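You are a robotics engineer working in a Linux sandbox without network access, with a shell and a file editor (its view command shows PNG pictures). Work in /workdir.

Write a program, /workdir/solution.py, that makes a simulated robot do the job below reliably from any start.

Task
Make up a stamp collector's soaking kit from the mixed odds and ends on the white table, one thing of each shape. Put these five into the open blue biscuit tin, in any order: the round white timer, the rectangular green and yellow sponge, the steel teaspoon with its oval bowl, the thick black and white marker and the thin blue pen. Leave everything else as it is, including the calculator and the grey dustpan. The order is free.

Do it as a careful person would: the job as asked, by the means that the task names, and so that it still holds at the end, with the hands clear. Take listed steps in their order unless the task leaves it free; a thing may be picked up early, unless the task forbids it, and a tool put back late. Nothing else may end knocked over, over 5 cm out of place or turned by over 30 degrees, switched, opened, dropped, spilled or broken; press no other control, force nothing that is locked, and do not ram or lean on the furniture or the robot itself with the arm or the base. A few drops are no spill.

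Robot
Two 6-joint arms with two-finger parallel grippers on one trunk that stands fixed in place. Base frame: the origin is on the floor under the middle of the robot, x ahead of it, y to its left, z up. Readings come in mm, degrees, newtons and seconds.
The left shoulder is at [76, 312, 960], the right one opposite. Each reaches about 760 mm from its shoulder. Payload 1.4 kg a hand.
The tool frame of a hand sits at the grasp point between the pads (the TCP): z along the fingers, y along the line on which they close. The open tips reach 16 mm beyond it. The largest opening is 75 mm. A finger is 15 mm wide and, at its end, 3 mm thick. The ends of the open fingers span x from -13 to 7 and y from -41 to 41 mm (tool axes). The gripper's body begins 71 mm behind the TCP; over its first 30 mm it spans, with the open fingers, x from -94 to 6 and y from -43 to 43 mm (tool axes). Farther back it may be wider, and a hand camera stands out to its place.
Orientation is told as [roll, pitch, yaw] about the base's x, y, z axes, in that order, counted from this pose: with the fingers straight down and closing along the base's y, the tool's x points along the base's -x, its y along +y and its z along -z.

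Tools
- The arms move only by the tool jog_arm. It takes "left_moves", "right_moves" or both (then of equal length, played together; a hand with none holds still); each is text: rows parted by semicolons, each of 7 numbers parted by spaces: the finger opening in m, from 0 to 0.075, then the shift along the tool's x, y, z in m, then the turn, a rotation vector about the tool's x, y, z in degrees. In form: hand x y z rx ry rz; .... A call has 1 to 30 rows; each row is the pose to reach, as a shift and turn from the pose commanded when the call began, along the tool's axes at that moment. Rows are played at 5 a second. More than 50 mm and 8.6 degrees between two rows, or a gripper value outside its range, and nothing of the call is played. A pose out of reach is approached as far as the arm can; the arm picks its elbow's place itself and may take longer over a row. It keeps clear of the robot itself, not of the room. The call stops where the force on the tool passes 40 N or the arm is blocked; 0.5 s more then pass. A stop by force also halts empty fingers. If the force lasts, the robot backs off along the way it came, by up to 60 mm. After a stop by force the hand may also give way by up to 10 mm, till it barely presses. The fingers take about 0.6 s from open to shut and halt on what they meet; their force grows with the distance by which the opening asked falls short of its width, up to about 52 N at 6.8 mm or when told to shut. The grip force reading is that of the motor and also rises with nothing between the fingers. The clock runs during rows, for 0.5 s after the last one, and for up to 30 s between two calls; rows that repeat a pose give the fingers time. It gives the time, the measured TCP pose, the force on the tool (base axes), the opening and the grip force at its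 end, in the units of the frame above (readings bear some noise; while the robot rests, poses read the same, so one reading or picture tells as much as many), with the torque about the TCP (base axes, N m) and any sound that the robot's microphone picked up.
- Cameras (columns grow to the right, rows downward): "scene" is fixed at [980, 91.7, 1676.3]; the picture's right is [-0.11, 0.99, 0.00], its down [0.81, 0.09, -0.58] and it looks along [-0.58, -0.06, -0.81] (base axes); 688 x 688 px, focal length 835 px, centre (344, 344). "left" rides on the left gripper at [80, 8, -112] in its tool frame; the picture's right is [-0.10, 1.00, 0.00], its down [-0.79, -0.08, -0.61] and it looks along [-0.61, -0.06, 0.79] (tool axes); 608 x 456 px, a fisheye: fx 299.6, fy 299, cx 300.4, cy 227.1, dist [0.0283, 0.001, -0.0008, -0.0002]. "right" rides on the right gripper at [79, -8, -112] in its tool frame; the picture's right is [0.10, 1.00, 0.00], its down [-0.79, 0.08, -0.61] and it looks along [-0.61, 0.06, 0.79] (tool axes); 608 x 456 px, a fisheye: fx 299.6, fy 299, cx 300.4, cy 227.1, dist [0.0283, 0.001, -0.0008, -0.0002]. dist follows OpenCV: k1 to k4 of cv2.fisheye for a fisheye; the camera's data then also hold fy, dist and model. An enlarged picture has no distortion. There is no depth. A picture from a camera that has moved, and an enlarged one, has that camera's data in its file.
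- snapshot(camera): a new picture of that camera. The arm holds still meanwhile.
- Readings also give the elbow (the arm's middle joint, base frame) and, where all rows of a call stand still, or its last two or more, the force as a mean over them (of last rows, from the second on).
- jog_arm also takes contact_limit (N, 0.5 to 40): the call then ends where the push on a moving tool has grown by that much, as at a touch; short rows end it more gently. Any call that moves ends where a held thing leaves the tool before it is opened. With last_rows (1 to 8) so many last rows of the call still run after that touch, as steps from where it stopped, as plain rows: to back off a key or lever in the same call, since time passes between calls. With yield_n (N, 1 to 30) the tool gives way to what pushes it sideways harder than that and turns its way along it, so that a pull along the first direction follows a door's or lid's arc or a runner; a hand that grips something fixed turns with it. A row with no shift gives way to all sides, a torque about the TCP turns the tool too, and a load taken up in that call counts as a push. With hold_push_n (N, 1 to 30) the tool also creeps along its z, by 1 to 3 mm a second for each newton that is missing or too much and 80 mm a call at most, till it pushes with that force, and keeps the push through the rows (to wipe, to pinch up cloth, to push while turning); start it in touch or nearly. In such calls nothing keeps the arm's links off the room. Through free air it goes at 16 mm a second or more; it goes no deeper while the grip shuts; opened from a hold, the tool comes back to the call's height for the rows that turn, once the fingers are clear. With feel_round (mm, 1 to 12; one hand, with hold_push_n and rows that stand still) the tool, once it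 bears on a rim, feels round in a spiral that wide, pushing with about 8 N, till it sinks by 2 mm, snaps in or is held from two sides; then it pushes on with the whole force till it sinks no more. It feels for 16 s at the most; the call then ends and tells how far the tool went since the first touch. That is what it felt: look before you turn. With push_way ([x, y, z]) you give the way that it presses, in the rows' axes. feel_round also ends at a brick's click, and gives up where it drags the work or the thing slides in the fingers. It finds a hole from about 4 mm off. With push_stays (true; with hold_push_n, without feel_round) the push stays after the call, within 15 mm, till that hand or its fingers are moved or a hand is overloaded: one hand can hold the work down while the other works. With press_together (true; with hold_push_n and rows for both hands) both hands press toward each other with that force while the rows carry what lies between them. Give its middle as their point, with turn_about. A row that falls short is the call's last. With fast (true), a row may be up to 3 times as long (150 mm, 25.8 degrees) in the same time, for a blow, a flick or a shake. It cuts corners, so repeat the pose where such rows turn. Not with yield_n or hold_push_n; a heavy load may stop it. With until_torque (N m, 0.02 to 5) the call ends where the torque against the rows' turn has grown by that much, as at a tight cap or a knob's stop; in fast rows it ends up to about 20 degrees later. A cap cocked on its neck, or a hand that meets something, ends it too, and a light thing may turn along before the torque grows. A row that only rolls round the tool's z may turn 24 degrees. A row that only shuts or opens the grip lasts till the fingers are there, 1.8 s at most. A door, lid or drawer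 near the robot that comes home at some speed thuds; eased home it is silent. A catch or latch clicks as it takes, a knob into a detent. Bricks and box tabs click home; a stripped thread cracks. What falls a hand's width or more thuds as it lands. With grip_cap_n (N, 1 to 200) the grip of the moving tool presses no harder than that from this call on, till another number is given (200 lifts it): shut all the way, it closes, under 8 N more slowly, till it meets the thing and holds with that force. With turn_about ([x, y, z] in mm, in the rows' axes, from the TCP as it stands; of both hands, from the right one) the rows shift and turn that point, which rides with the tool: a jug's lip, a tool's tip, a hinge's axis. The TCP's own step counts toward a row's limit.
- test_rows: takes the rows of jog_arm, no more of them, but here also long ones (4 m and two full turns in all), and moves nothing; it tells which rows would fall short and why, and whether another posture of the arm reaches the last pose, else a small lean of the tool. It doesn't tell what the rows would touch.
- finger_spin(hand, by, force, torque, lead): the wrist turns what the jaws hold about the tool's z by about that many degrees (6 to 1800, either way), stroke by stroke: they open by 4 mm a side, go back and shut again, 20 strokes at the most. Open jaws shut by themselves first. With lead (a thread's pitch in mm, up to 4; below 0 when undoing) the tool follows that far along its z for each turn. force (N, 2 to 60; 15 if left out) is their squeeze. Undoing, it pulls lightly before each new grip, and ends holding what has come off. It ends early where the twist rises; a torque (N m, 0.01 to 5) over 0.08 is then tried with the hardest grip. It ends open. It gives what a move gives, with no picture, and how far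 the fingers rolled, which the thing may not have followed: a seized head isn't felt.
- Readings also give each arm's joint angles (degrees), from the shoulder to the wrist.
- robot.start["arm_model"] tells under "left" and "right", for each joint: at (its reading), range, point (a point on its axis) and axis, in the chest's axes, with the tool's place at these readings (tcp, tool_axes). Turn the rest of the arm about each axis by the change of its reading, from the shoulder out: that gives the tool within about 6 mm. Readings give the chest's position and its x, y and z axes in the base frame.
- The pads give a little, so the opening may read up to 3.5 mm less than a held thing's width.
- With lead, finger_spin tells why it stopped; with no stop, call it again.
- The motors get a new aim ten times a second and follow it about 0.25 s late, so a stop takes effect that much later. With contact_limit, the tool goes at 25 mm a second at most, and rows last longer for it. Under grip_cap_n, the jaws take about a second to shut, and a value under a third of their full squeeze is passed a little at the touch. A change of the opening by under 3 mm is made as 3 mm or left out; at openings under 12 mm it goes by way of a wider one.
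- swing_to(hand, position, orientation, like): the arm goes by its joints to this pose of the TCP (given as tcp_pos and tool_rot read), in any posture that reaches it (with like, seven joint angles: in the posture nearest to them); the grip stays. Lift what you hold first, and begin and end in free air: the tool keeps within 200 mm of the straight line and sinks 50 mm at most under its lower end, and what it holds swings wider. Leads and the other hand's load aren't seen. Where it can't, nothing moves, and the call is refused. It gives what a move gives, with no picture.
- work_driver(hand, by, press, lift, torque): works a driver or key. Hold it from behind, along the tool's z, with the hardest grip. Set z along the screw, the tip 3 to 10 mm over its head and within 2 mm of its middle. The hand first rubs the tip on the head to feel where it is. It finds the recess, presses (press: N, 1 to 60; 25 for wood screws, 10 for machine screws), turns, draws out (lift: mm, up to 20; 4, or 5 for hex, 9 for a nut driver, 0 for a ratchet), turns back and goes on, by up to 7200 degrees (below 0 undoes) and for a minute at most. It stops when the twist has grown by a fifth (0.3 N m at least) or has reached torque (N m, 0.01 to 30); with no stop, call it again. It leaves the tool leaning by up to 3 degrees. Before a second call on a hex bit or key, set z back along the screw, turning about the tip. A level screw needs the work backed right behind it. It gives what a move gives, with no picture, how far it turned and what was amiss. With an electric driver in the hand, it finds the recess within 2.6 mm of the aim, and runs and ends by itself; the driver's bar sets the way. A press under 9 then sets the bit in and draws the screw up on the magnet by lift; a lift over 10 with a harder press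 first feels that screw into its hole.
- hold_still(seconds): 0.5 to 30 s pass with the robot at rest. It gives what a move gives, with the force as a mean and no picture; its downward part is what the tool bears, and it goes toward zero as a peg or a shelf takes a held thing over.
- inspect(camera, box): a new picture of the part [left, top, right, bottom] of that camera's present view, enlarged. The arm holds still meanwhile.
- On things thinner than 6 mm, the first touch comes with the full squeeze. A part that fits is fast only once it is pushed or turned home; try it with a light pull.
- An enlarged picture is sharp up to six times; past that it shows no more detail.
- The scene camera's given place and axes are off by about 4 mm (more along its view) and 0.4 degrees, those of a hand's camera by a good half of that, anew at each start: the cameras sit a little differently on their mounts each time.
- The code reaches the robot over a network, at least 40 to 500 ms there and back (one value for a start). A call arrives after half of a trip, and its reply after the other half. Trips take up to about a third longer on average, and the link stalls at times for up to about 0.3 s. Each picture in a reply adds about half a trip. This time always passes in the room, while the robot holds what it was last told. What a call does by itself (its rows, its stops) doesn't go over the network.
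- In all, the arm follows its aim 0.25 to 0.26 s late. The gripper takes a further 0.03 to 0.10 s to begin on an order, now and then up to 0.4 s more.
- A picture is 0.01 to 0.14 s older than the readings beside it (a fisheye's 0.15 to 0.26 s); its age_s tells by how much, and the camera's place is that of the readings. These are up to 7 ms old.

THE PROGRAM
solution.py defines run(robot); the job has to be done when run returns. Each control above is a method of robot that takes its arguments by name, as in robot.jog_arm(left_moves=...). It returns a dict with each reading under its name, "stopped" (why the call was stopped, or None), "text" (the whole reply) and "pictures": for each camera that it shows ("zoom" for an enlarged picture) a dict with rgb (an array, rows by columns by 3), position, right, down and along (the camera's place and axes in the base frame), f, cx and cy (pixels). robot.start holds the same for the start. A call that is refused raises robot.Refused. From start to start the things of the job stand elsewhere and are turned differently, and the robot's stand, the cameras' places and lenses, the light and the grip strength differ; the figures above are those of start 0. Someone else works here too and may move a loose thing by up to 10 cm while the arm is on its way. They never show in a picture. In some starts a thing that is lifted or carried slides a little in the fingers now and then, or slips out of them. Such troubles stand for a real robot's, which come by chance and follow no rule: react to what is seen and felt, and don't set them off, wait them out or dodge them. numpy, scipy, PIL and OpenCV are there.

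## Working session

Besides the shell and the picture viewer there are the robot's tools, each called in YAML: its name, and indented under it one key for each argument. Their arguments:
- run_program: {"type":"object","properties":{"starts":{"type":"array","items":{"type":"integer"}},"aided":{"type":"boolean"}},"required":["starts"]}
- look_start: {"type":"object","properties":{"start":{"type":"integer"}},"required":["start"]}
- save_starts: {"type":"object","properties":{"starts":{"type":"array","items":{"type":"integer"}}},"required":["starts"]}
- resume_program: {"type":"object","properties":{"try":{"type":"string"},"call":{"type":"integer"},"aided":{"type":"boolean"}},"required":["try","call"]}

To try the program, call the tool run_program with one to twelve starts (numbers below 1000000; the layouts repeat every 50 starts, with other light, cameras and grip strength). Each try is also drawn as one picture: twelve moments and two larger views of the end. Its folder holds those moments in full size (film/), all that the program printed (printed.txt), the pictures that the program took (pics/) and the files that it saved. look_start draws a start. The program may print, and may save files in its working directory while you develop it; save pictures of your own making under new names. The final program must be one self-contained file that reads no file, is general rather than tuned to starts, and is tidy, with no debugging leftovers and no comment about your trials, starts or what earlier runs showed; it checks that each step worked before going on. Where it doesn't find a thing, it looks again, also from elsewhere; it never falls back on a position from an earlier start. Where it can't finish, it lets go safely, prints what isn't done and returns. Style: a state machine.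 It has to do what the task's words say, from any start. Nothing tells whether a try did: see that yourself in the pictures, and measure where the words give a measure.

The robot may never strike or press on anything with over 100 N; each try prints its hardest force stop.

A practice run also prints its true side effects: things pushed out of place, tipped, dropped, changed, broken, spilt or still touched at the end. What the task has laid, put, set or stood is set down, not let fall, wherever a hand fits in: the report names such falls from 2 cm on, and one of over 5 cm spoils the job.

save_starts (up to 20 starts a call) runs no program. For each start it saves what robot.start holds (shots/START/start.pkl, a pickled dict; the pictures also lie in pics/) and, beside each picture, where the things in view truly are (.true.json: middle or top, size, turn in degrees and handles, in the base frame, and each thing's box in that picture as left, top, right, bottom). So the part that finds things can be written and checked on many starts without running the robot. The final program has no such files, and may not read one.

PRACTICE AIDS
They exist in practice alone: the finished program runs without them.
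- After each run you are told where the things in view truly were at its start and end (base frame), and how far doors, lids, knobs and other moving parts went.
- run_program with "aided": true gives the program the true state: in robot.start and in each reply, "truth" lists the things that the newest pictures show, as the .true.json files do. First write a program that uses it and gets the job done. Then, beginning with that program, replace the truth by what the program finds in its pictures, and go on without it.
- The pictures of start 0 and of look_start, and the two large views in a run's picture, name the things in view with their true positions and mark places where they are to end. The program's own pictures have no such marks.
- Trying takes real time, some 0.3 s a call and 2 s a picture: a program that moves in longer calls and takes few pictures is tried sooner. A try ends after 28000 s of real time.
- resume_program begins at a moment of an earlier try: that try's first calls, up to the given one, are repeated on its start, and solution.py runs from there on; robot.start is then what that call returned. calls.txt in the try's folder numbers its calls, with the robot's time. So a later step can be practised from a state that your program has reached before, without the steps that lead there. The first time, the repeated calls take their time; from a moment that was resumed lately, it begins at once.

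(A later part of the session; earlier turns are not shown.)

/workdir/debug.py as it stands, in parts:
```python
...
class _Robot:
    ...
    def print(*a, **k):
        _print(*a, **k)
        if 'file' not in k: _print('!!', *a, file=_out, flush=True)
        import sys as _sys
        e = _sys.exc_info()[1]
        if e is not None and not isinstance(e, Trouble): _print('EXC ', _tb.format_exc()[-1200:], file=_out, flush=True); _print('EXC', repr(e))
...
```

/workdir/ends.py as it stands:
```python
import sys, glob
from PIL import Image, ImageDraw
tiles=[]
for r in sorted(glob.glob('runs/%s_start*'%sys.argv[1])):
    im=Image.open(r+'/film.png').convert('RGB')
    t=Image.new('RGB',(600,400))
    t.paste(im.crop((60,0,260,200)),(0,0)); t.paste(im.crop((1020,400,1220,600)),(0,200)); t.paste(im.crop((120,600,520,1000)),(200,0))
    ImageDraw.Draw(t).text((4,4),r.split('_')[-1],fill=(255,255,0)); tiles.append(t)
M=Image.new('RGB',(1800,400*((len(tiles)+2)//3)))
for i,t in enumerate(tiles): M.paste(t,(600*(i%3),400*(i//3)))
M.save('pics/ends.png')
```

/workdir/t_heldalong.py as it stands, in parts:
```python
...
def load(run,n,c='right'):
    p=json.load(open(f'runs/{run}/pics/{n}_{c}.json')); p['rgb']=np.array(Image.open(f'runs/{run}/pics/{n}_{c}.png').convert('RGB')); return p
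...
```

View /workdir/pics/m.png

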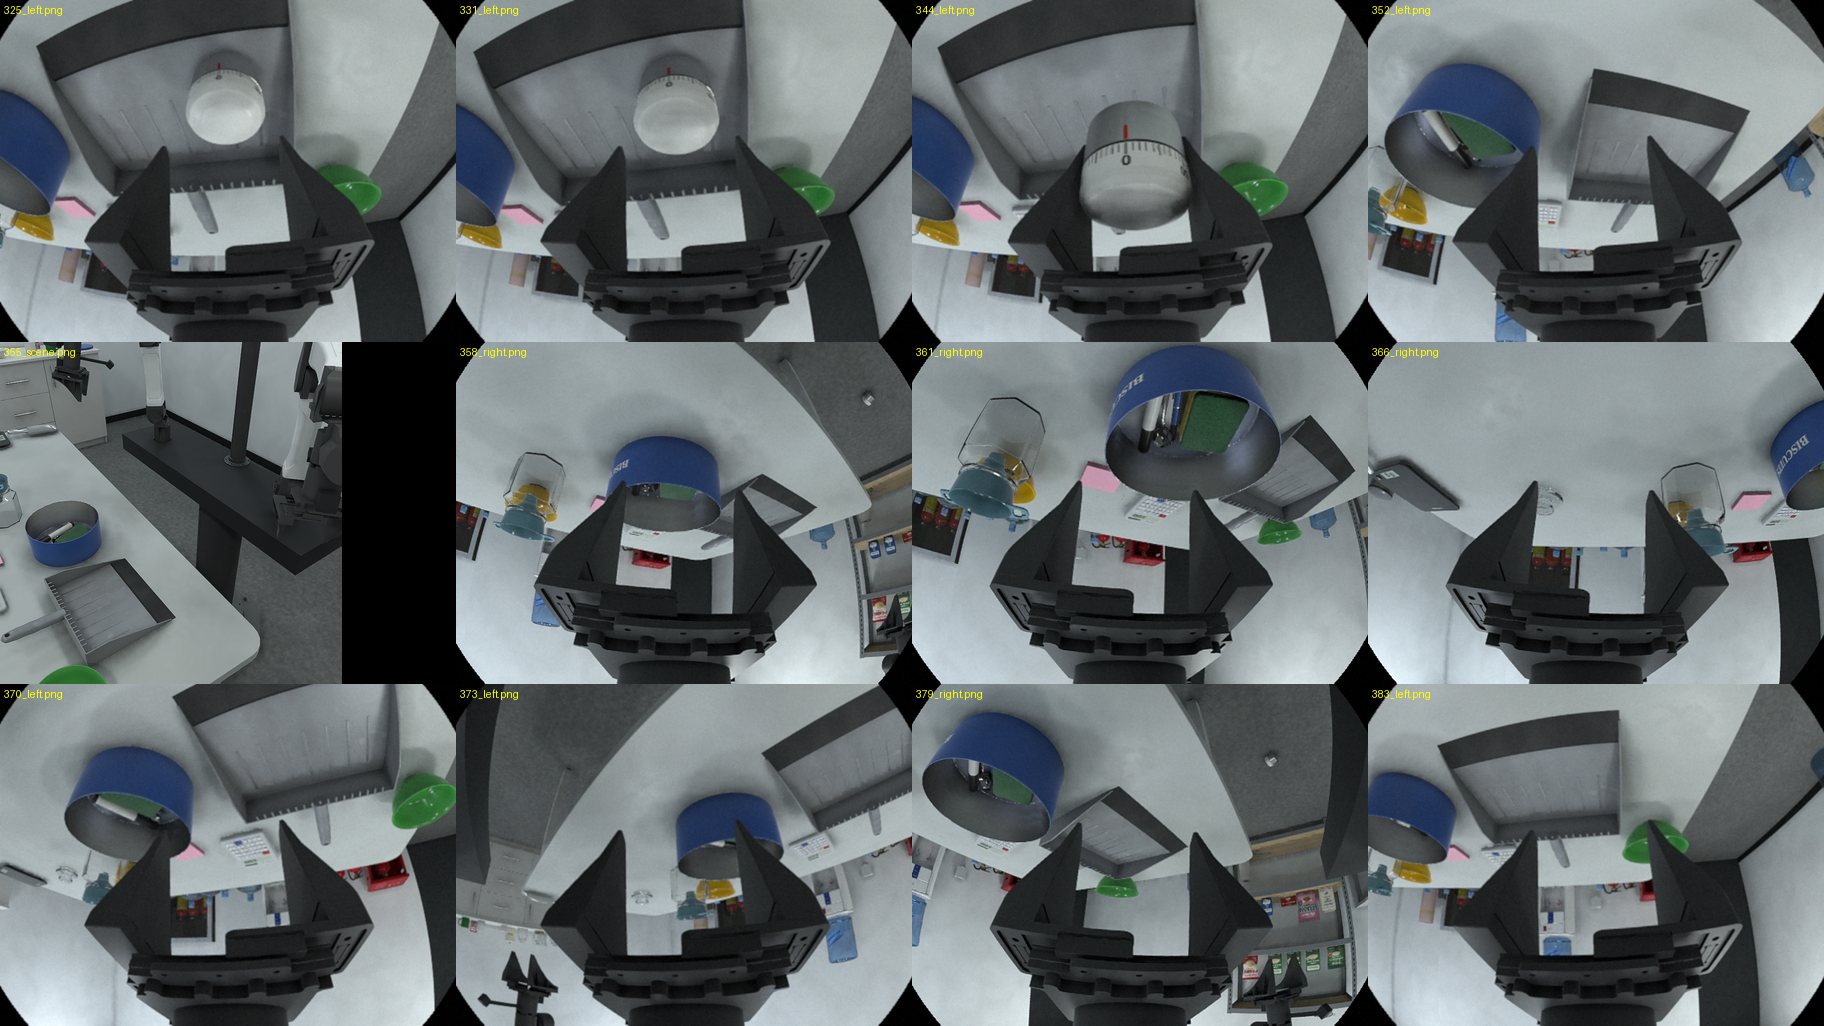

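```bash
cd /workdir && ls runs/071_start936/pics | grep -v png | head -5; python3 - <<'E'
import json,glob,numpy as np
for n in (325,331,344,352):
    f=glob.glob(f'runs/071_start936/pics/{n}_*.json')
    f=[x for x in f if 'true' not in x][0]
    d=json.load(open(f)); print(n,{k:d[k] for k in d if k in('position','along','right','down','age_s')})
E
ls *.py *.sh | tr '\n' ' '; cat build.sh
```

```text
000_left.json
000_right.json
000_scene.json
001_zoom.json
005_right.json
325 {'position': [438.7, 301.5, 945.1], 'right': [0.2416, 0.9695, 0.0407], 'down': [0.5847, -0.1789, 0.7913], 'along': [0.7745, -0.1675, -0.61], 'age_s': 0.159}
331 {'position': [439.4, 297.4, 929.6], 'right': [0.2253, 0.9707, 0.0831], 'down': [0.5722, -0.2008, 0.7951], 'along': [0.7886, -0.1316, -0.6007], 'age_s': 0.161}
344 {'position': [439.5, 297.1, 943.3], 'right': [0.2265, 0.9706, 0.081], 'down': [0.5771, -0.2007, 0.7916], 'along': [0.7847, -0.1325, -0.6057], 'age_s': 0.174}
352 {'position': [333.8, 67.1, 977.0], 'right': [-0.1335, 0.9872, 0.0867], 'down': [0.5837, 0.0077, 0.812], 'along': [0.801, 0.159, -0.5772], 'age_s': 0.166}
ba.py brief.sh build.sh cal2.py crop.py debug.py debug_old.py dev0.py ends.py errs.py exp_cling.py exp_creep.py final_043.py final_048.py final_055.py final_057.py final_067.py final_070.py fing.py fing2.py fing3.py geo.py geo2.py handerr.py lib.py mk_marker_set.py mk_pan_set.py mk_resume.py mk_spoon_crops.py mk_spoon_set.py mk_worlds.py mont.py p.py p_h.py p_tidy.py patch.py replay.py solution.py sp.py stat_aim.py stat_app.py stat_bank.py stat_edge.py stat_held.py stat_roll.py t.py t1.py t2.py t3.py t87.py t_623.py t_715.py t_830.py t_830b.py t_830c.py t_916.py t_916b.py t_along.py t_along.sh t_along_rep.py t_corner.py t_diff.py t_edge.py t_far.py t_flip.py t_fun.py t_fun2.py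 t_heldalong.py t_hover.py t_marker.py t_mcue.py t_mcue_rep.py t_moved.py t_moved.sh t_mset.py t_mview.py t_mview2.py t_pan.py t_pan2.py t_pan3.py t_pan3.sh t_panfit.py t_pantilt.py t_pen.py t_pl.py t_regress.py t_regress_rep.py t_sblend.py t_sedge.py t_sedge2.py t_sedge3.py t_sfalse.py t_skew.py t_smodel.py t_snag.py t_sset.py t_strack.py t_strack_rep.py t_sweep.py t_var.sh t_wall.py tab.py test_false.py test_held.py test_held2.py test_held3.py test_plan.py test_scene.py test_spoon.py test_world.py truecam.py v1.py v2.py v3.py v4.py va1.py va2.py va3.py view_pics.py vm.py x_bank.py x_fun.py x_stop.py x_stop2.py x_stop3.py z1.py z2.py #!/bin/bash
cd /workdir
python3 - "$1" <<'PY'
import glob, sys, ast
text = "\n\n\n".join(open(f).read().strip("\n") for f in sorted(glob.glob("src/[a-z]_*.py"))) + "\n"
if sys.argv[1] != "final":
    text += open("debug.py").read()
ast.parse(text)
open("solution.py", "w").write(text)
PY
```

```bash
cd /workdir && grep -l "left the tool" runs/*/printed.txt | wc -l; grep -H "left the tool" runs/*/printed.txt | sed 's/; the commanded.*//; s/runs\///; s/\/printed.txt//; s/was stopped: stopped in//' | tail -70
```

```text
63
016_start77:grip, sponge: the right arm  row 2 (right hand): the held thing left the tool
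016_start77:grip, sponge: the right arm  row 1 (right hand): the held thing left the tool
016_start78:grip, sponge: the left arm  row 2 (left hand): the held thing left the tool
016_start78:grip, sponge: the left arm  row 2 (left hand): the held thing left the tool
016_start78:grip, sponge: the right arm  row 2 (right hand): the held thing left the tool
016_start78:grip, sponge: the right arm  row 2 (right hand): the held thing left the tool
016_start78:grip, sponge: the right arm  row 2 (right hand): the held thing left the tool
016_start78:grip, sponge: the right arm  row 1 (right hand): the held thing left the tool
016_start78:grip, sponge: the right arm  row 2 (right hand): the held thing left the tool
016_start78:grip, sponge: the right arm  row 1 (right hand): the held thing left the tool
016_start79:grip, sponge: the left arm  row 2 (left hand): the held thing left the tool
016_start79:grip, sponge: the left arm  row 2 (left hand): the held thing left the tool
016_start79:grip, sponge: the left arm  row 2 (left hand): the held thing left the tool
016_start79:grip, sponge: the left arm  row 2 (left hand): the held thing left the tool
016_start79:grip, sponge: the left arm  row 1 (left hand): the held thing left the tool
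016_start79:grip, sponge: the left arm  row 2 (left hand): the held thing left the tool
016_start79:grip, sponge: the left arm  row 1 (left hand): the held thing left the tool
016_start79:grip, sponge: the left arm  row 2 (left hand): the held thing left the tool
018_start74:carry, timer: the left arm  row 6 (left hand): the held thing left the tool
018_start79:grip, marker: the left arm  row 2 (left hand): the held thing left the tool
018_start79:grip, marker: the left arm  row 4 (left hand): the held thing left the tool
019_start79:STOP stopped in row 4 (left hand): the held thing left the tool; 
019_start79:STOP stopped in row 1 (left hand): the held thing left the tool; 
020_start105:grip, timer: the right arm  row 5 (right hand): the held thing left the tool
020_start110:grip, timer: the left arm  row 1 (left hand): the held thing left the tool
020_start123:grip, timer: the left arm  row 5 (left hand): the held thing left the tool
020_start123:grip, timer: the left arm  row 5 (left hand): the held thing left the tool
028_start109:grip, marker: the left arm  row 3 (left hand): the held thing left the tool
029_start170:grip, timer: the right arm  row 1 (right hand): the held thing left the tool
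033_start128:lift, timer: the left arm  row 2 (left hand): the held thing left the tool
033_start128:lift, timer: the left arm  row 2 (left hand): the held thing left the tool
033_start153:lift, teaspoon: the right arm  row 2 (right hand): the held thing left the tool
034_start255:carry, timer: the left arm  row 11 (left hand): the held thing left the tool
034_start320:lift, marker: the left arm  row 3 (left hand): the held thing left the tool
043_start30:lift, teaspoon: the right arm  row 3 (right hand): the held thing left the tool
043_start37:carry, timer: the left arm  row 8 (left hand): the held thing left the tool
047_start82:carry, teaspoon: the right arm  row 6 (right hand): the held thing left the tool
047_start82:lift, timer: the left arm  row 1 (left hand): the held thing left the tool
047_start86:lift, timer: the left arm  row 2 (left hand): the held thing left the tool
047_start87:set_down, marker: the left arm  row 1 (left hand): the held thing left the tool
048_start40:lift, timer: the right arm  row 1 (right hand): the held thing left the tool
048_start44:lift, teaspoon: the right arm  row 2 (right hand): the held thing left the tool
053_start145:set_down, marker: the left arm  row 1 (left hand): the held thing left the tool
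053_start195:grip, marker: the left arm  row 1 (left hand): the held thing left the tool
053_start237:lift, timer: the left arm  row 1 (left hand): the held thing left the tool
053_start245:lift, timer: the right arm  row 5 (right hand): the held thing left the tool
053_start287:lift, teaspoon: the right arm  row 4 (right hand): the held thing left the tool
053_start287:recover, teaspoon: the right arm  row 2 (right hand): the held thing left the tool
053_start287:lift, teaspoon: the right arm  row 4 (right hand): the held thing left the tool
053_start92:lift, teaspoon: the right arm  row 1 (right hand): the held thing left the tool
054_start337:reach_in, marker: the left arm  row 3 (left hand): the held thing left the tool
054_start337:carry, marker: the left arm  row 2 (left hand): the held thing left the tool
054_start337:carry, timer: the right arm  row 1 (right hand): the held thing left the tool
054_start392:lift, timer: the left arm  row 2 (left hand): the held thing left the tool
055_start634:lift, timer: the left arm  row 4 (left hand): the held thing left the tool
057_start750:carry, teaspoon: the right arm  row 6 (right hand): the held thing left the tool
057_start766:lift, timer: the right arm  row 2 (right hand): the held thing left the tool
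059_start804:lift, teaspoon: the right arm  row 1 (right hand): the held thing left the tool
059_start806:lift, timer: the right arm  row 5 (right hand): the held thing left the tool
060_start840:lift, timer: the left arm  row 5 (left hand): the held thing left the tool
061_start805:lift, timer: the left arm  row 4 (left hand): the held thing left the tool
061_start830:set_down, pen: the right arm  row 2 (right hand): the held thing left the tool
061_start837:set_down, marker: the left arm  row 2 (left hand): the held thing left the tool
061_start842:lift, timer: the right arm  row 1 (right hand): the held thing left the tool
061_start855:lift, timer: the right arm  row 5 (right hand): the held thing left the tool
067_start900:lift, teaspoon: the right arm  row 2 (right hand): the held thing left the tool
067_start900:lift, teaspoon: the right arm  row 3 (right hand): the held thing left the tool
068_start921:lift, teaspoon: the right arm  row 6 (right hand): the held thing left the tool
071_start936:carry, timer: the left arm  row 9 (left hand): the held thing left the tool
071_start940:lift, timer: the right arm  row 4 (right hand): the held thing left the tool
```

```bash
cd /workdir && for r in 018_start74 034_start255 043_start37 054_start337; do echo "== $r"; cut -c1-150 runs/$r/printed.txt | tail -8; done; ls runs | wc -l; cat debug.py
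```

```text
== 018_start74
carry, timer: the left arm was stopped: stopped in row 6 (left hand): the held thing left the tool; the commanded pose is now the measured one
All five things are in the tin.
== 034_start255
carry, timer: the left arm was stopped: stopped in row 11 (left hand): the held thing left the tool; the commanded pose is now the measured one
All five things are in the tin.
== 043_start37
approach, teaspoon: not where it was
aim, marker: lost sight of it
aim, marker: it has moved
carry, timer: the left arm was stopped: stopped in row 8 (left hand): the held thing left the tool; the commanded pose is now the measured one
All five things are in the tin.
== 054_start337
lift, marker: not held: the fingers stand at 0 mm
lift, marker: not held: the fingers stand at 0 mm
reach_in, marker: the left arm was stopped: stopped in row 3 (left hand): the held thing left the tool; the commanded pose is now the measured one
carry, marker: the left arm was stopped: stopped in row 2 (left hand): the held thing left the tool; the commanded pose is now the measured one
carry, timer: the right arm was stopped: stopped in row 1 (right hand): the held thing left the tool; the commanded pose is now the measured one
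All five things are in the tin.
389


# ================= development wrapper (not part of the final program)
import time as _time, traceback as _tb, pickle as _pk
np.set_printoptions(suppress=True, linewidth=200, precision=1)
_out = None; _job = None; _truth = {}; _n = [0]; _shots = []
def _log(*a): print(*a, file=_out, flush=True)
_NAMES={'biscuit tin':TIN,'kitchen timer':TIMER,'sponge':SPONGE,'marker pen':MARKER,'pen':PEN,'teaspoon':SPOON}
class _Robot:
    def __init__(s, r): s.r = r; s.start = r.start; s.Refused = r.Refused
    def __getattr__(s, name):
        def call(**kw):
            rep = getattr(s.r, name)(**kw); _n[0] += 1
            for t in rep.get('truth') or []:
                if t['name'] in _NAMES and 'centre' in t: _truth[_NAMES[t['name']]] = t
            s.last = rep
            if rep.get('stopped'): _log('   STOP', rep['stopped'], '|', rep['text'][:400].replace('\n',' '))
            elif 'sound' in rep.get('text','') or 'heard' in rep.get('text',''): _log('   SOUND', [l for l in rep['text'].split('\n') if 'sound' in l or 'heard' in l])
            return rep
        return call
def _wrap(cls, name, after=None, before=None):
    f = getattr(cls, name)
    def g(self, *a, **k):
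        m = before(self, *a, **k) if before else None
        r = f(self, *a, **k)
        if after: after(self, r, m, *a, **k)
        return r
    setattr(cls, name, g)
for _s in State:
    if _s is not State.DONE:
        _wrap(Job, _s.name.lower(), before=lambda j, _s=_s: _log(f'[{_n[0]}] {_s.name} {j.thing.name if j.thing else ""}'))
def _desc(side, tool): return 'xyz %s post %s slack %.0f' % (tool[:3,3].round(), posture(side, tool)[3:].round(), _job.world.slack(side, tool))
_wrap(Job, 'choose', after=lambda j, r, m: _log('   grip', j.thing.name, j.chosen_grip.side, 'cost %.1f' % j.chosen_grip.cost, j.goals[0].name, _desc(j.arm.side, j.chosen_grip.tool), 'bank %.0f open %.0f standoff %.0f' % (np.degrees(np.arcsin(j.chosen_grip.tool[2,1])), j.chosen_grip.opening, j.chosen_grip.standoff)) if r is State.APPROACH else None)
def _after_carry(j, r, m):
    if r is State.SET_DOWN:
        c=j.world.at[TIN][:3,3]; q=apply(inverse(flat_pose(*c[:2],754,bearing('right',c))),j.place.at[None,:3,3])[0]
        _log('   place cost %.1f fall %.0f' % (j.place.cost, j.place.fall), q.round() if j.goals[0] is Goal.TIN else j.goals[0].name, _desc(j.arm.side, j.place.tool))
_wrap(Job, 'carry', after=_after_carry)
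_wrap(Arm, 'travel', after=lambda a, r, m, goal: _log('   travel miss', twist_between(a.tool, goal), 'goal post', a.posture_for(goal).round(), 'slack %.0f' % a.world.slack(a.side, goal), 'now', posture(a.side, a.reading).round(), 'J', a.robot.last.get(a.side + '_joint angles')))
_steps = []
def _after_lower(a, r, m, goal, over, *up):
    d = twist_between(goal, a.tool)
    _log('   lower', ' '.join(_steps), '-> left %.1f' % r, 'lat(tool)', goal[:3,:3].T @ np.r_[d[3:5],0], 'rot', goal[:3,:3].T @ d[:3], 'F', a.robot.last.get(a.side+'_force'), 'at', a.tool[:3,3].round())
_wrap(Arm, 'lower', after=_after_lower, before=lambda a, *r: _steps.clear())
_wrap(Arm, 'glide', before=lambda a, tool, *r: a.tool[2,3], after=lambda a, r, m, tool, *x: _steps.append('%.0f/%.0f' % (m - a.tool[2,3], m - tool[2,3])))
_wrap(Arm, 'set_fingers', after=lambda a, r, m, o, **k: _log('   fingers', o, '->', a.gap, 'force', a.robot.last.get(a.side+'_finger_force'), 'moved', twist_between(m, a.tool)[3:]), before=lambda a, *r, **k: a.tool)
_fits = []
_fit0 = fit
def fit(view, shape, guess, spread):
    s = _fit0(view, shape, guess, spread); _fits.append((shape, s.match, s.shown)); return s
def _after_load(a, r, m, view):
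    _log('   held', twist_between(m, a.held), 'match %.2f shown %.2f' % max((f[1:] for f in _fits), key=lambda f: f[0]*min(f[1],.7)), 'n', len(_fits), 'gap', a.gap)
_wrap(Arm, 'find_load', before=lambda a, v: (_fits.clear(), a.held.copy())[1], after=_after_load)
def _before_obs(w, shot, wanted=(), inside=()):
    _fits.clear()
    arm = _job.arms.get(shot.camera) if _job else None
    _shots.append(dict(camera=shot.camera, picture=shot.view.picture, told=shot.told, mount=shot.mount, open=shot.view.open > .5, wanted=[s.name for s in wanted], inside=[s.name for s in inside],
        at={k.name: v.copy() for k, v in w.at.items()}, error={k: v.copy() for k, v in w.error.items()}, cov=w.covariance.copy(), bare=w.bare.copy(),
        form={k.name: ((k,) + OTHER_FORMS.get(k, ())).index(v) for k, v in w.form.items()}, touched=[k.name for k in w.touched], load=arm.load.name if arm and arm.load else None, held=arm.held if arm else None, gap=arm.gap if arm else None, truth={k.name: v for k, v in _truth.items()}))
def _after_obs(w, seen, m, shot, wanted=(), inside=()):
    best = {}
    for s, mt, sh in _fits: best[s] = max(best.get(s, (0, 0)), (mt, sh), key=lambda f: f[0]*min(f[1],.7))
    _log('   look#%d' % (len(_shots)-1), shot.camera, ' '.join(('+' if s in [w.form[x] for x in seen] else '-') + s.name[:4] + ('' if s in SHAPES else '*') + '%.2f/%.1f' % b for s, b in best.items()), 'err', w.error[shot.camera], 'TRUE tin %s' % _truth[TIN]['centre'] if TIN in _truth else '')
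    v = w.view_of(shot); im = v.picture['rgb'].copy(); im[v.open < .5] //= 2
    arm = _job.arms.get(shot.camera)
    todo = [(w.form[s], at, (0,255,0) if s in seen else (255,0,0)) for s, at in w.at.items()] + ([(arm.load, arm.tool @ arm.held, (255,255,0))] if arm and arm.load else [])
    for s, at, col in todo:
        for o in outlines(s, at, v.eye, 3.0):
            for x, y in np.clip(v.project(o.points), -9, 2000): cv2.circle(im, (int(round(x)), int(round(y))), 0, col, -1)
    cv2.putText(im, str(len(_shots)-1), (4, 20), 0, .7, (255,255,0), 2)
    cv2.imwrite('look%03d.jpg' % (len(_shots)-1), im[..., ::-1], [1, 92])
_wrap(World, 'relocate', before=lambda w, shot, shape, form, g: _log('   reloc', shape.name + ('' if form is shape else ' FORM%s' % (form.size,)), g.pose[:3,3].round(), 'was', w.at[shape][:3,3].round() if shape in w.at else None, '%.2f/%.1f' % (g.match, g.shown), 'zoom' if 'model' not in shot.view.picture and shot.view.picture['f'] != _job.robot.start['pictures']['scene']['f'] else ''))
def _after_hangs(w, r, m, shot, thing, tips):
    lift = tips[:,2].min() + 8 - w.at[thing][2,3] - 31
    _log('   hangs', r, 'lift %.0f' % lift, 'at z %.0f' % w.at[thing][2,3], ' '.join('%.2f/%.1f' % f[1:] for f in _fits), 'TRUE %s' % _truth[thing]['centre'] if thing in _truth else '')
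    cv2.imwrite('hang%03d.jpg' % _n[0], shot.view.picture['rgb'][..., ::-1], [1, 92])
_wrap(World, 'hangs', before=lambda *a: _fits.clear(), after=_after_hangs)
_wrap(World, 'observe', before=_before_obs, after=_after_obs)
_print = print
def run(robot):
    global _out, _job, print
    _out = open('out.txt', 'w'); _truth.clear(); _shots.clear(); _n[0] = 0; t0 = _time.process_time()
    def print(*a, **k):
        _print(*a, **k)
        if 'file' not in k: _print('!!', *a, file=_out, flush=True)
        import sys as _sys
        e = _sys.exc_info()[1]
        if e is not None and not isinstance(e, Trouble): _print('EXC ', _tb.format_exc()[-1200:], file=_out, flush=True); _print('EXC', repr(e))
    _job = None
    try:
        _job = Job(_Robot(robot)); _job.run()
    except Exception:
        print(_tb.format_exc()[-1200:])
    _log('cpu %.0f s, calls %d' % (_time.process_time() - t0, _n[0]))
    _pk.dump(_shots, open('shots.pkl', 'wb'))
```

```bash
cd /workdir && python3 ends.py 071 && cmp solution.py final_070.py && echo same
```

```text
same
```

View /workdir/pics/ends.png

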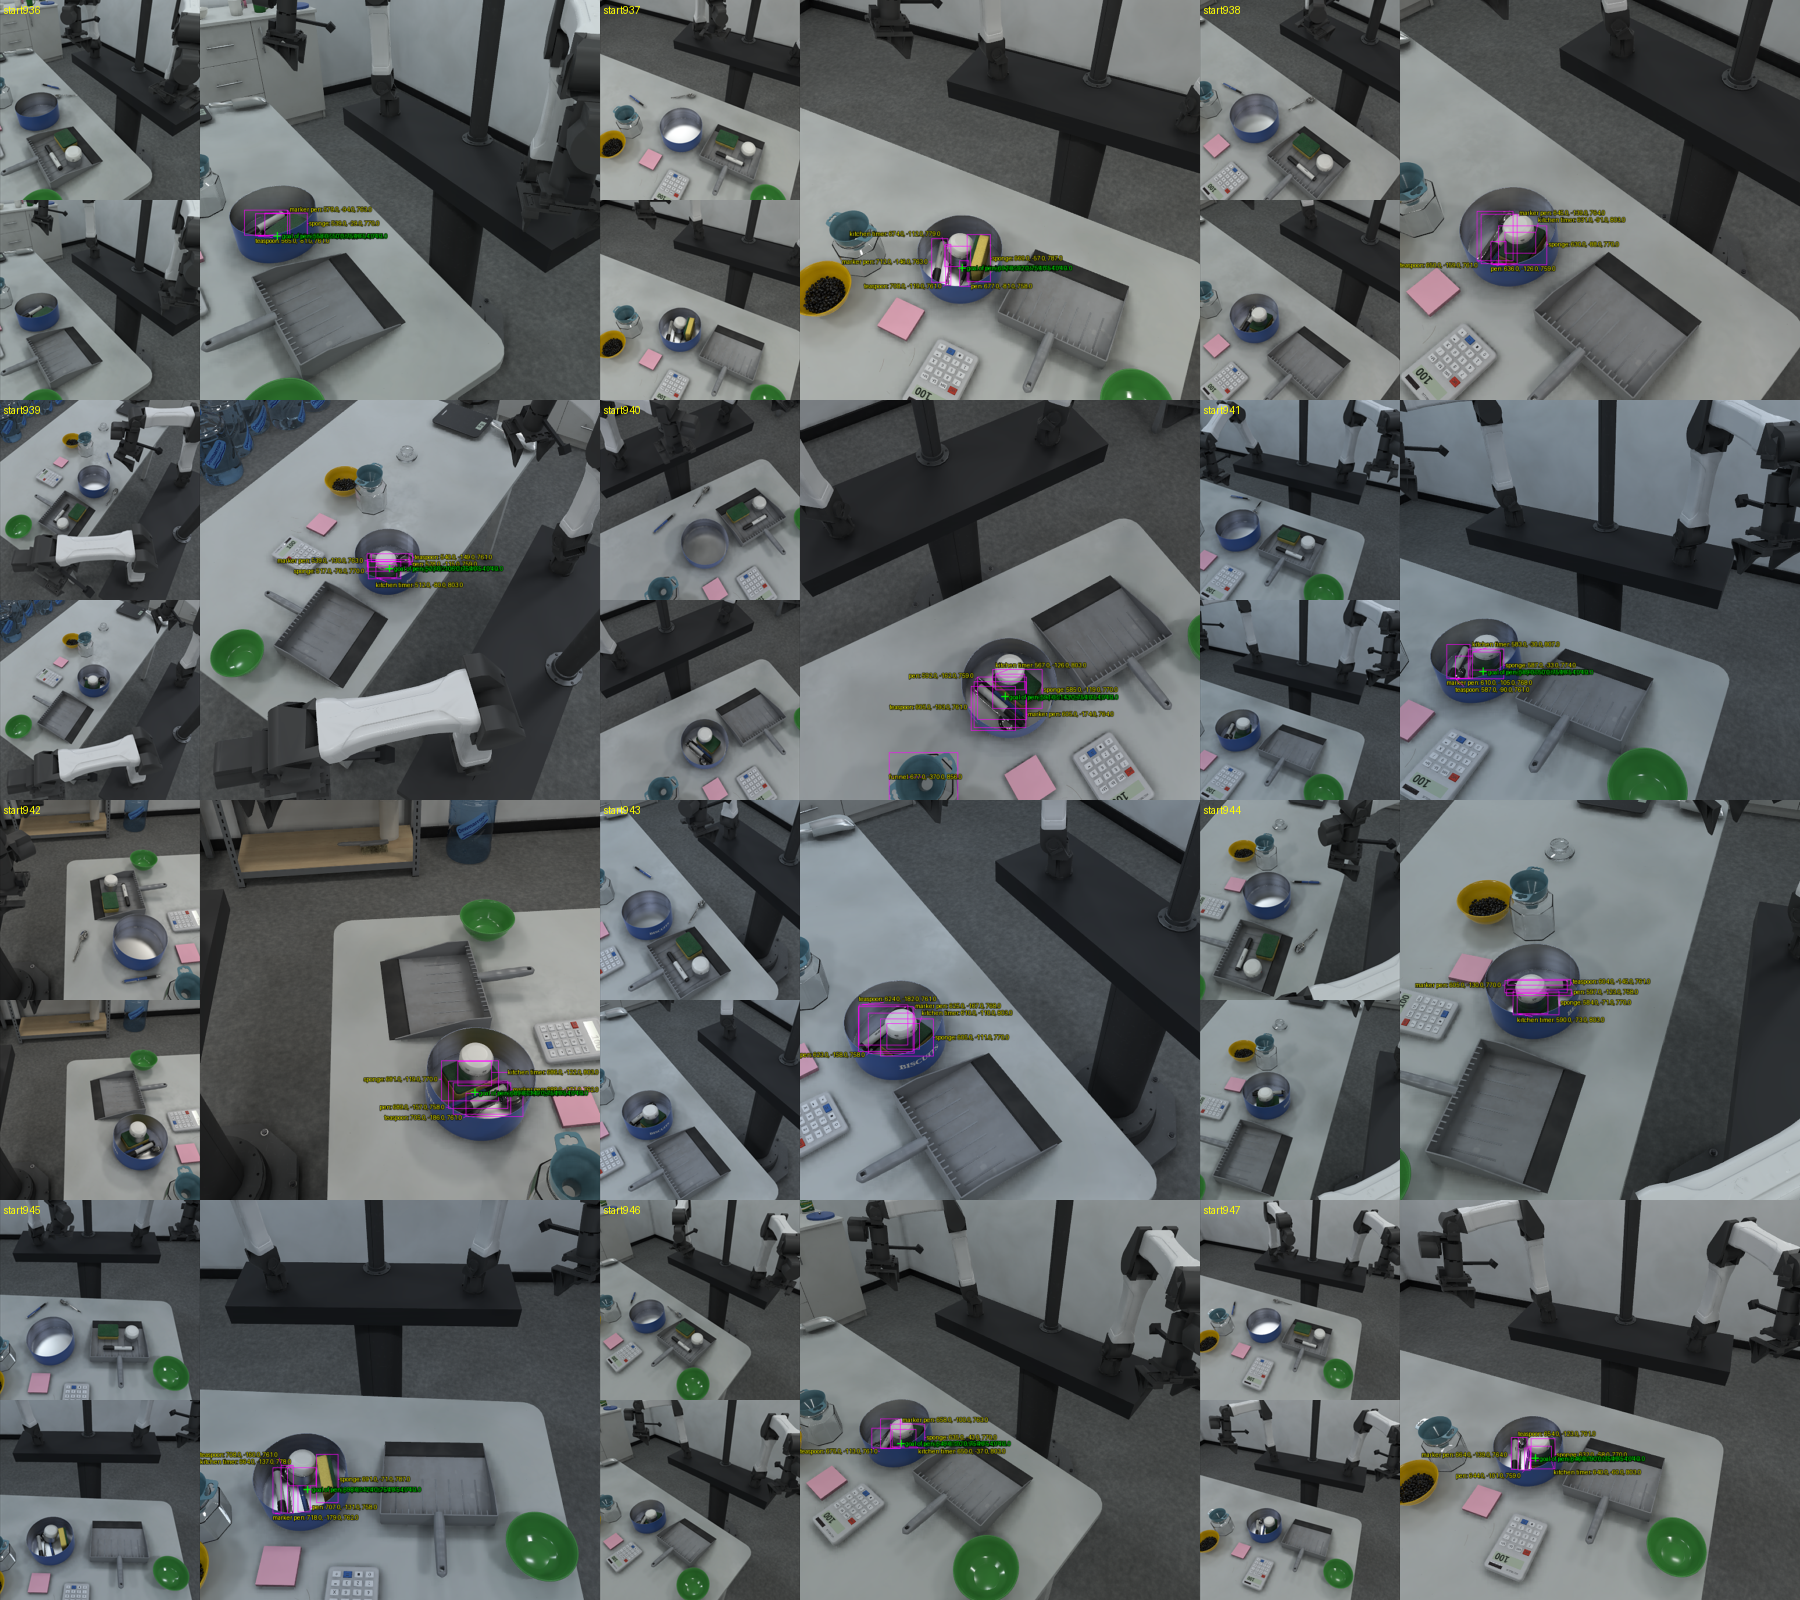

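run_program:
  starts: [948,949,950,951,952,953,954,955,956,957,958,959]

```text
start 948: the program ran to its end; ended at 361 s after 278 calls; force stops 0; side effects: none; picture: runs/072_start948/film.png
truly, at the start (base frame, mm): kitchen timer middle [490.0, 189.0, 771.0], turned -90.0 degrees; biscuit tin top [550.0, -141.0, 754.0], turned -90.0 degrees; sponge middle [473.0, 84.0, 770.0]; marker pen middle [550.0, 129.0, 763.0], turned -90.0 degrees; teaspoon middle [410.0, -92.0, 757.0], turned 87.0 degrees; pen middle [425.0, -406.0, 755.0], turned -147.0 degrees; biscuit tin middle [550.0, -141.0, 792.0], turned -90.0 degrees; dial middle [490.0, 189.0, 802.0], turned to 0.0 degrees (shut 0.0, open 355.0); dustpan middle [568.0, 129.0, 782.0], turned 180.0 degrees; funnel middle [677.0, -320.0, 856.0], turned -90.0 degrees
truly, at the end (base frame, mm): kitchen timer middle [547.0, -114.0, 803.0], turned -120.0 degrees; biscuit tin top [552.0, -143.0, 754.0], turned -90.0 degrees; sponge middle [545.0, -111.0, 770.0]; marker pen middle [557.0, -171.0, 764.0], turned 26.0 degrees; teaspoon middle [559.0, -189.0, 761.0], turned 20.0 degrees; pen middle [555.0, -154.0, 759.0], turned -154.0 degrees
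truly, parts that move: dial turns from 0 (shut) to 355 (open) degrees: 0 at the start, 0 to 0 on the way, 0 at the end
All five things are in the tin.

start 949: the program ran to its end; ended at 494 s after 381 calls; force stops 0; side effects: none; picture: runs/072_start949/film.png
truly, at the start (base frame, mm): kitchen timer middle [555.0, 180.0, 771.0], turned -90.0 degrees; biscuit tin top [601.0, -226.0, 754.0], turned 3.0 degrees; sponge middle [538.0, 75.0, 770.0]; marker pen middle [615.0, 120.0, 763.0], turned -90.0 degrees; teaspoon middle [453.0, -142.0, 757.0], turned -89.0 degrees; pen middle [574.0, -429.0, 755.0], turned -168.0 degrees; dial middle [555.0, 180.0, 802.0], turned to 0.0 degrees (shut 0.0, open 355.0); biscuit tin middle [601.0, -226.0, 792.0], turned 3.0 degrees; dustpan middle [633.0, 120.0, 782.0], turned 180.0 degrees
truly, at the end (base frame, mm): kitchen timer middle [597.0, -192.0, 803.0], turned -127.0 degrees; biscuit tin top [602.0, -223.0, 754.0], turned 3.0 degrees; sponge middle [597.0, -189.0, 770.0]; marker pen middle [601.0, -247.0, 762.0], turned -177.0 degrees; teaspoon middle [599.0, -268.0, 761.0], turned -170.0 degrees; pen middle [602.0, -233.0, 759.0], turned -178.0 degrees
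truly, parts that move: dial turns from 0 (shut) to 355 (open) degrees: 0 at the start, 0 to 0 on the way, 0 at the end
lift, teaspoon: the right arm was stopped: stopped in row 4 (right hand): the held thing left the tool; the commanded pose is now the measured one
lift, timer: the right arm was stopped: stopped in row 5 (right hand): the held thing left the tool; the commanded pose is now the measured one
All five things are in the tin.

start 950: the program ran to its end; ended at 509 s after 323 calls; force stops 0; side effects: sponge was let fall 2 cm into its place; picture: runs/072_start950/film.png
truly, at the start (base frame, mm): kitchen timer middle [510.0, 280.0, 771.0], turned -90.0 degrees; biscuit tin top [603.0, -73.0, 754.0], turned -7.0 degrees; sponge middle [493.0, 175.0, 770.0]; marker pen middle [570.0, 220.0, 763.0], turned -90.0 degrees; teaspoon middle [418.0, -23.0, 757.0], turned -89.0 degrees; pen middle [396.0, -262.0, 755.0], turned -35.0 degrees; biscuit tin middle [603.0, -73.0, 792.0], turned -7.0 degrees; funnel middle [727.0, -270.0, 856.0], turned -90.0 degrees; glass jar middle [727.0, -274.0, 806.0], turned -95.0 degrees; dial middle [510.0, 280.0, 802.0], turned to 0.0 degrees (shut 0.0, open 355.0)
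truly, at the end (base frame, mm): kitchen timer middle [596.0, -53.0, 803.0], turned -79.0 degrees; sponge middle [599.0, -47.0, 770.0]; marker pen middle [613.0, -96.0, 762.0], turned 19.0 degrees; teaspoon middle [617.0, -115.0, 761.0], turned -157.0 degrees; pen middle [603.0, -86.0, 758.0], turned 18.0 degrees
truly, parts that move: dial turns from 0 (shut) to 355 (open) degrees: 0 at the start, 0 to 0 on the way, 0 at the end
All five things are in the tin.

start 951: the program ran to its end; ended at 516 s after 391 calls; force stops 0; side effects: none; picture: runs/072_start951/film.png
truly, at the start (base frame, mm): kitchen timer middle [590.0, 199.0, 771.0], turned -90.0 degrees; biscuit tin top [622.0, -109.0, 754.0], turned -8.0 degrees; sponge middle [573.0, 94.0, 770.0]; marker pen middle [650.0, 139.0, 763.0], turned -90.0 degrees; teaspoon middle [426.0, -134.0, 757.0], turned -94.0 degrees; pen middle [629.0, -389.0, 755.0], turned 176.0 degrees; biscuit tin middle [622.0, -109.0, 792.0], turned -8.0 degrees
truly, at the end (base frame, mm): kitchen timer middle [630.0, -83.0, 803.0], turned -94.0 degrees; sponge middle [613.0, -82.0, 770.0]; marker pen middle [626.0, -138.0, 763.0], turned -168.0 degrees; teaspoon middle [641.0, -159.0, 761.0], turned -162.0 degrees; pen middle [622.0, -125.0, 759.0], turned -167.0 degrees
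truly, parts that move: dial turns from 0 (shut) to 355 (open) degrees: 0 at the start, 0 to 0 on the way, 0 at the end
approach, teaspoon: not where it was
All five things are in the tin.

start 952: the program ran to its end; ended at 474 s after 392 calls; force stops 0; side effects: none; picture: runs/072_start952/film.png
truly, at the start (base frame, mm): kitchen timer middle [551.0, 230.0, 771.0], turned -90.0 degrees; biscuit tin top [585.0, -114.0, 754.0], turned -17.0 degrees; sponge middle [534.0, 125.0, 770.0]; marker pen middle [611.0, 170.0, 763.0], turned -90.0 degrees; teaspoon middle [350.0, -142.0, 757.0], turned 88.0 degrees; pen middle [413.0, -297.0, 755.0], turned -148.0 degrees; biscuit tin middle [585.0, -114.0, 792.0], turned -17.0 degrees; dial middle [551.0, 230.0, 802.0], turned to 0.0 degrees (shut 0.0, open 355.0); funnel middle [677.0, -320.0, 856.0], turned -90.0 degrees
truly, at the end (base frame, mm): kitchen timer middle [577.0, -88.0, 803.0], turned -66.0 degrees; sponge middle [572.0, -87.0, 770.0]; marker pen middle [595.0, -164.0, 762.0], turned 12.0 degrees; teaspoon middle [586.0, -144.0, 761.0], turned 16.0 degrees; pen middle [591.0, -130.0, 759.0], turned -160.0 degrees
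truly, parts that move: dial turns from 0 (shut) to 355 (open) degrees: 0 at the start, 0 to 0 on the way, 0 at the end
lift, pen: the right arm was stopped: stopped in row 1 (right hand): the held thing left the tool; the commanded pose is now the measured one
All five things are in the tin.

start 953: the program ran to its end; ended at 421 s after 339 calls; force stops 0; side effects: none; picture: runs/072_start953/film.png
truly, at the start (base frame, mm): kitchen timer middle [534.0, 230.0, 771.0], turned -90.0 degrees; biscuit tin top [594.0, -137.0, 754.0], turned 85.0 degrees; sponge middle [517.0, 125.0, 770.0]; marker pen middle [594.0, 170.0, 763.0], turned -90.0 degrees; teaspoon middle [379.0, -77.0, 757.0], turned -22.0 degrees; pen middle [456.0, -333.0, 755.0], turned -146.0 degrees; biscuit tin middle [594.0, -137.0, 792.0], turned 85.0 degrees; dial middle [534.0, 230.0, 802.0], turned to 0.0 degrees (shut 0.0, open 355.0); funnel middle [677.0, -320.0, 856.0], turned -90.0 degrees
truly, at the end (base frame, mm): kitchen timer middle [590.0, -106.0, 803.0], turned -87.0 degrees; sponge middle [588.0, -102.0, 770.0]; marker pen middle [604.0, -160.0, 764.0], turned 28.0 degrees; teaspoon middle [621.0, -171.0, 761.0], turned 21.0 degrees; pen middle [590.0, -145.0, 759.0], turned -156.0 degrees
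truly, parts that move: dial turns from 0 (shut) to 355 (open) degrees: 0 at the start, 0 to 0 on the way, 0 at the end
approach, teaspoon: not where it was
All five things are in the tin.

start 954: the program ran to its end; ended at 370 s after 239 calls; force stops 0; side effects: none; picture: runs/072_start954/film.png
truly, at the start (base frame, mm): kitchen timer middle [524.0, 180.0, 771.0], turned -90.0 degrees; biscuit tin top [571.0, -156.0, 754.0], turned 70.0 degrees; sponge middle [507.0, 75.0, 770.0]; marker pen middle [584.0, 120.0, 763.0], turned -90.0 degrees; teaspoon middle [395.0, -206.0, 757.0], turned 82.0 degrees; pen middle [391.0, -386.0, 755.0], turned -72.0 degrees; biscuit tin middle [571.0, -156.0, 792.0], turned 70.0 degrees; dial middle [524.0, 180.0, 802.0], turned to 0.0 degrees (shut 0.0, open 355.0)
truly, at the end (base frame, mm): kitchen timer middle [576.0, -125.0, 803.0], turned -121.0 degrees; biscuit tin top [571.0, -157.0, 754.0], turned 70.0 degrees; sponge middle [560.0, -125.0, 770.0]; marker pen middle [582.0, -213.0, 764.0], turned -171.0 degrees; teaspoon middle [580.0, -187.0, 761.0], turned 11.0 degrees; pen middle [568.0, -178.0, 759.0], turned 17.0 degrees; funnel middle [677.0, -370.0, 856.0], turned -90.0 degrees
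truly, parts that move: dial turns from 0 (shut) to 355 (open) degrees: 0 at the start, 0 to 0 on the way, 0 at the end
All five things are in the tin.

start 955: the program ran to its end; ended at 545 s after 402 calls; force stops 0; side effects: marker pen was let fall 3 cm into its place; picture: runs/072_start955/film.png
truly, at the start (base frame, mm): kitchen timer middle [590.0, 186.0, 771.0], turned -90.0 degrees; biscuit tin top [683.0, -128.0, 754.0], turned 94.0 degrees; sponge middle [573.0, 81.0, 770.0]; marker pen middle [650.0, 126.0, 763.0], turned -90.0 degrees; teaspoon middle [463.0, -66.0, 757.0], turned 7.0 degrees; pen middle [528.0, -442.0, 755.0], turned 101.0 degrees
truly, at the end (base frame, mm): kitchen timer middle [665.0, -113.0, 809.0], turned -120.0 degrees; sponge middle [669.0, -124.0, 777.0]; marker pen middle [694.0, -175.0, 763.0], turned -162.0 degrees; teaspoon middle [672.0, -145.0, 761.0], turned 34.0 degrees; pen middle [684.0, -163.0, 759.0], turned -159.0 degrees
truly, parts that move: dial turns from 0 (shut) to 355 (open) degrees: 0 at the start, 0 to 0.4 on the way, 0.4 at the end
lift, teaspoon: the right arm was stopped: stopped in row 4 (right hand): the held thing left the tool; the commanded pose is now the measured one
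All five things are in the tin.

start 956: the program ran to its end; ended at 484 s after 368 calls; force stops 0; side effects: none; picture: runs/072_start956/film.png
truly, at the start (base frame, mm): kitchen timer middle [537.0, 180.0, 771.0], turned -90.0 degrees; biscuit tin top [600.0, -119.0, 754.0], turned 93.0 degrees; sponge middle [520.0, 75.0, 770.0]; marker pen middle [597.0, 120.0, 763.0], turned -90.0 degrees; teaspoon middle [372.0, -230.0, 757.0], turned 128.0 degrees; pen middle [464.0, -321.0, 755.0], turned 94.0 degrees; dial middle [537.0, 180.0, 802.0], turned to 0.0 degrees (shut 0.0, open 355.0); biscuit tin middle [600.0, -119.0, 792.0], turned 93.0 degrees
truly, at the end (base frame, mm): kitchen timer middle [592.0, -91.0, 803.0], turned -79.0 degrees; biscuit tin top [599.0, -118.0, 754.0], turned 93.0 degrees; sponge middle [589.0, -88.0, 770.0]; marker pen middle [611.0, -144.0, 764.0], turned 14.0 degrees; teaspoon middle [612.0, -166.0, 761.0], turned -161.0 degrees; pen middle [597.0, -127.0, 758.0], turned -165.0 degrees; funnel middle [677.0, -370.0, 856.0], turned -90.0 degrees
truly, parts that move: dial turns from 0 (shut) to 355 (open) degrees: 0 at the start, 0 to 0 on the way, 0 at the end
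All five things are in the tin.

start 957: the program ran to its end; ended at 446 s after 361 calls; force stops 0; side effects: none; picture: runs/072_start957/film.png
truly, at the start (base frame, mm): kitchen timer middle [590.0, 182.0, 771.0], turned -90.0 degrees; biscuit tin top [650.0, -148.0, 754.0], turned -90.0 degrees; sponge middle [573.0, 77.0, 770.0]; marker pen middle [650.0, 122.0, 763.0], turned -90.0 degrees; teaspoon middle [468.0, -155.0, 757.0], turned -165.0 degrees; pen middle [625.0, -403.0, 755.0], turned -16.0 degrees; dial middle [590.0, 182.0, 802.0], turned to 0.0 degrees (shut 0.0, open 355.0); biscuit tin middle [650.0, -148.0, 792.0], turned -90.0 degrees
truly, at the end (base frame, mm): kitchen timer middle [657.0, -121.0, 803.0], turned -117.0 degrees; sponge middle [644.0, -119.0, 770.0]; marker pen middle [652.0, -173.0, 763.0], turned -175.0 degrees; teaspoon middle [660.0, -191.0, 761.0], turned -167.0 degrees; pen middle [655.0, -160.0, 758.0], turned 3.0 degrees
truly, parts that move: dial turns from 0 (shut) to 355 (open) degrees: 0 at the start, 0 to 0 on the way, 0 at the end
All five things are in the tin.

start 958: the program ran to its end; ended at 467 s after 372 calls; force stops 0; side effects: none; picture: runs/072_start958/film.png
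truly, at the start (base frame, mm): kitchen timer middle [608.0, 180.0, 771.0], turned -90.0 degrees; biscuit tin top [612.0, -158.0, 754.0], turned -95.0 degrees; sponge middle [591.0, 75.0, 770.0]; marker pen middle [668.0, 120.0, 763.0], turned -90.0 degrees; teaspoon middle [470.0, -165.0, 757.0], turned 88.0 degrees; pen middle [451.0, -328.0, 755.0], turned 60.0 degrees; biscuit tin middle [612.0, -158.0, 792.0], turned -95.0 degrees
truly, at the end (base frame, mm): kitchen timer middle [600.0, -133.0, 803.0], turned -101.0 degrees; biscuit tin top [611.0, -156.0, 754.0], turned -95.0 degrees; sponge middle [607.0, -130.0, 770.0]; marker pen middle [614.0, -180.0, 763.0], turned -161.0 degrees; teaspoon middle [629.0, -196.0, 761.0], turned 13.0 degrees; pen middle [615.0, -168.0, 758.0], turned 17.0 degrees
truly, parts that move: dial turns from 0 (shut) to 355 (open) degrees: 0 at the start, 0 to 0 on the way, 0 at the end
All five things are in the tin.

start 959: the program ran to its end; ended at 610 s after 456 calls; force stops 0; side effects: none; picture: runs/072_start959/film.png
truly, at the start (base frame, mm): kitchen timer middle [608.0, 230.0, 771.0], turned -90.0 degrees; biscuit tin top [668.0, -100.0, 754.0], turned -90.0 degrees; sponge middle [591.0, 125.0, 770.0]; marker pen middle [668.0, 170.0, 763.0], turned -90.0 degrees; teaspoon middle [519.0, -69.0, 757.0], turned 99.0 degrees; pen middle [526.0, -354.0, 755.0], turned 115.0 degrees
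truly, at the end (base frame, mm): kitchen timer middle [659.0, -60.0, 803.0], turned -74.0 degrees; biscuit tin top [664.0, -99.0, 754.0], turned -91.0 degrees; sponge middle [652.0, -64.0, 770.0]; marker pen middle [675.0, -147.0, 763.0], turned 8.0 degrees; teaspoon middle [664.0, -131.0, 761.0], turned 16.0 degrees; pen middle [663.0, -106.0, 758.0], turned -163.0 degrees
truly, parts that move: dial turns from 0 (shut) to 355 (open) degrees: 0 at the start, 0 to 0 on the way, 0 at the end
lift, teaspoon: the right arm was stopped: stopped in row 6 (right hand): the held thing left the tool; the commanded pose is now the measured one
grip, teaspoon: the hand met something 12 mm early
All five things are in the tin.
```

```bash
cd /workdir && python3 ends.py 072
```

```text
(no output)
```

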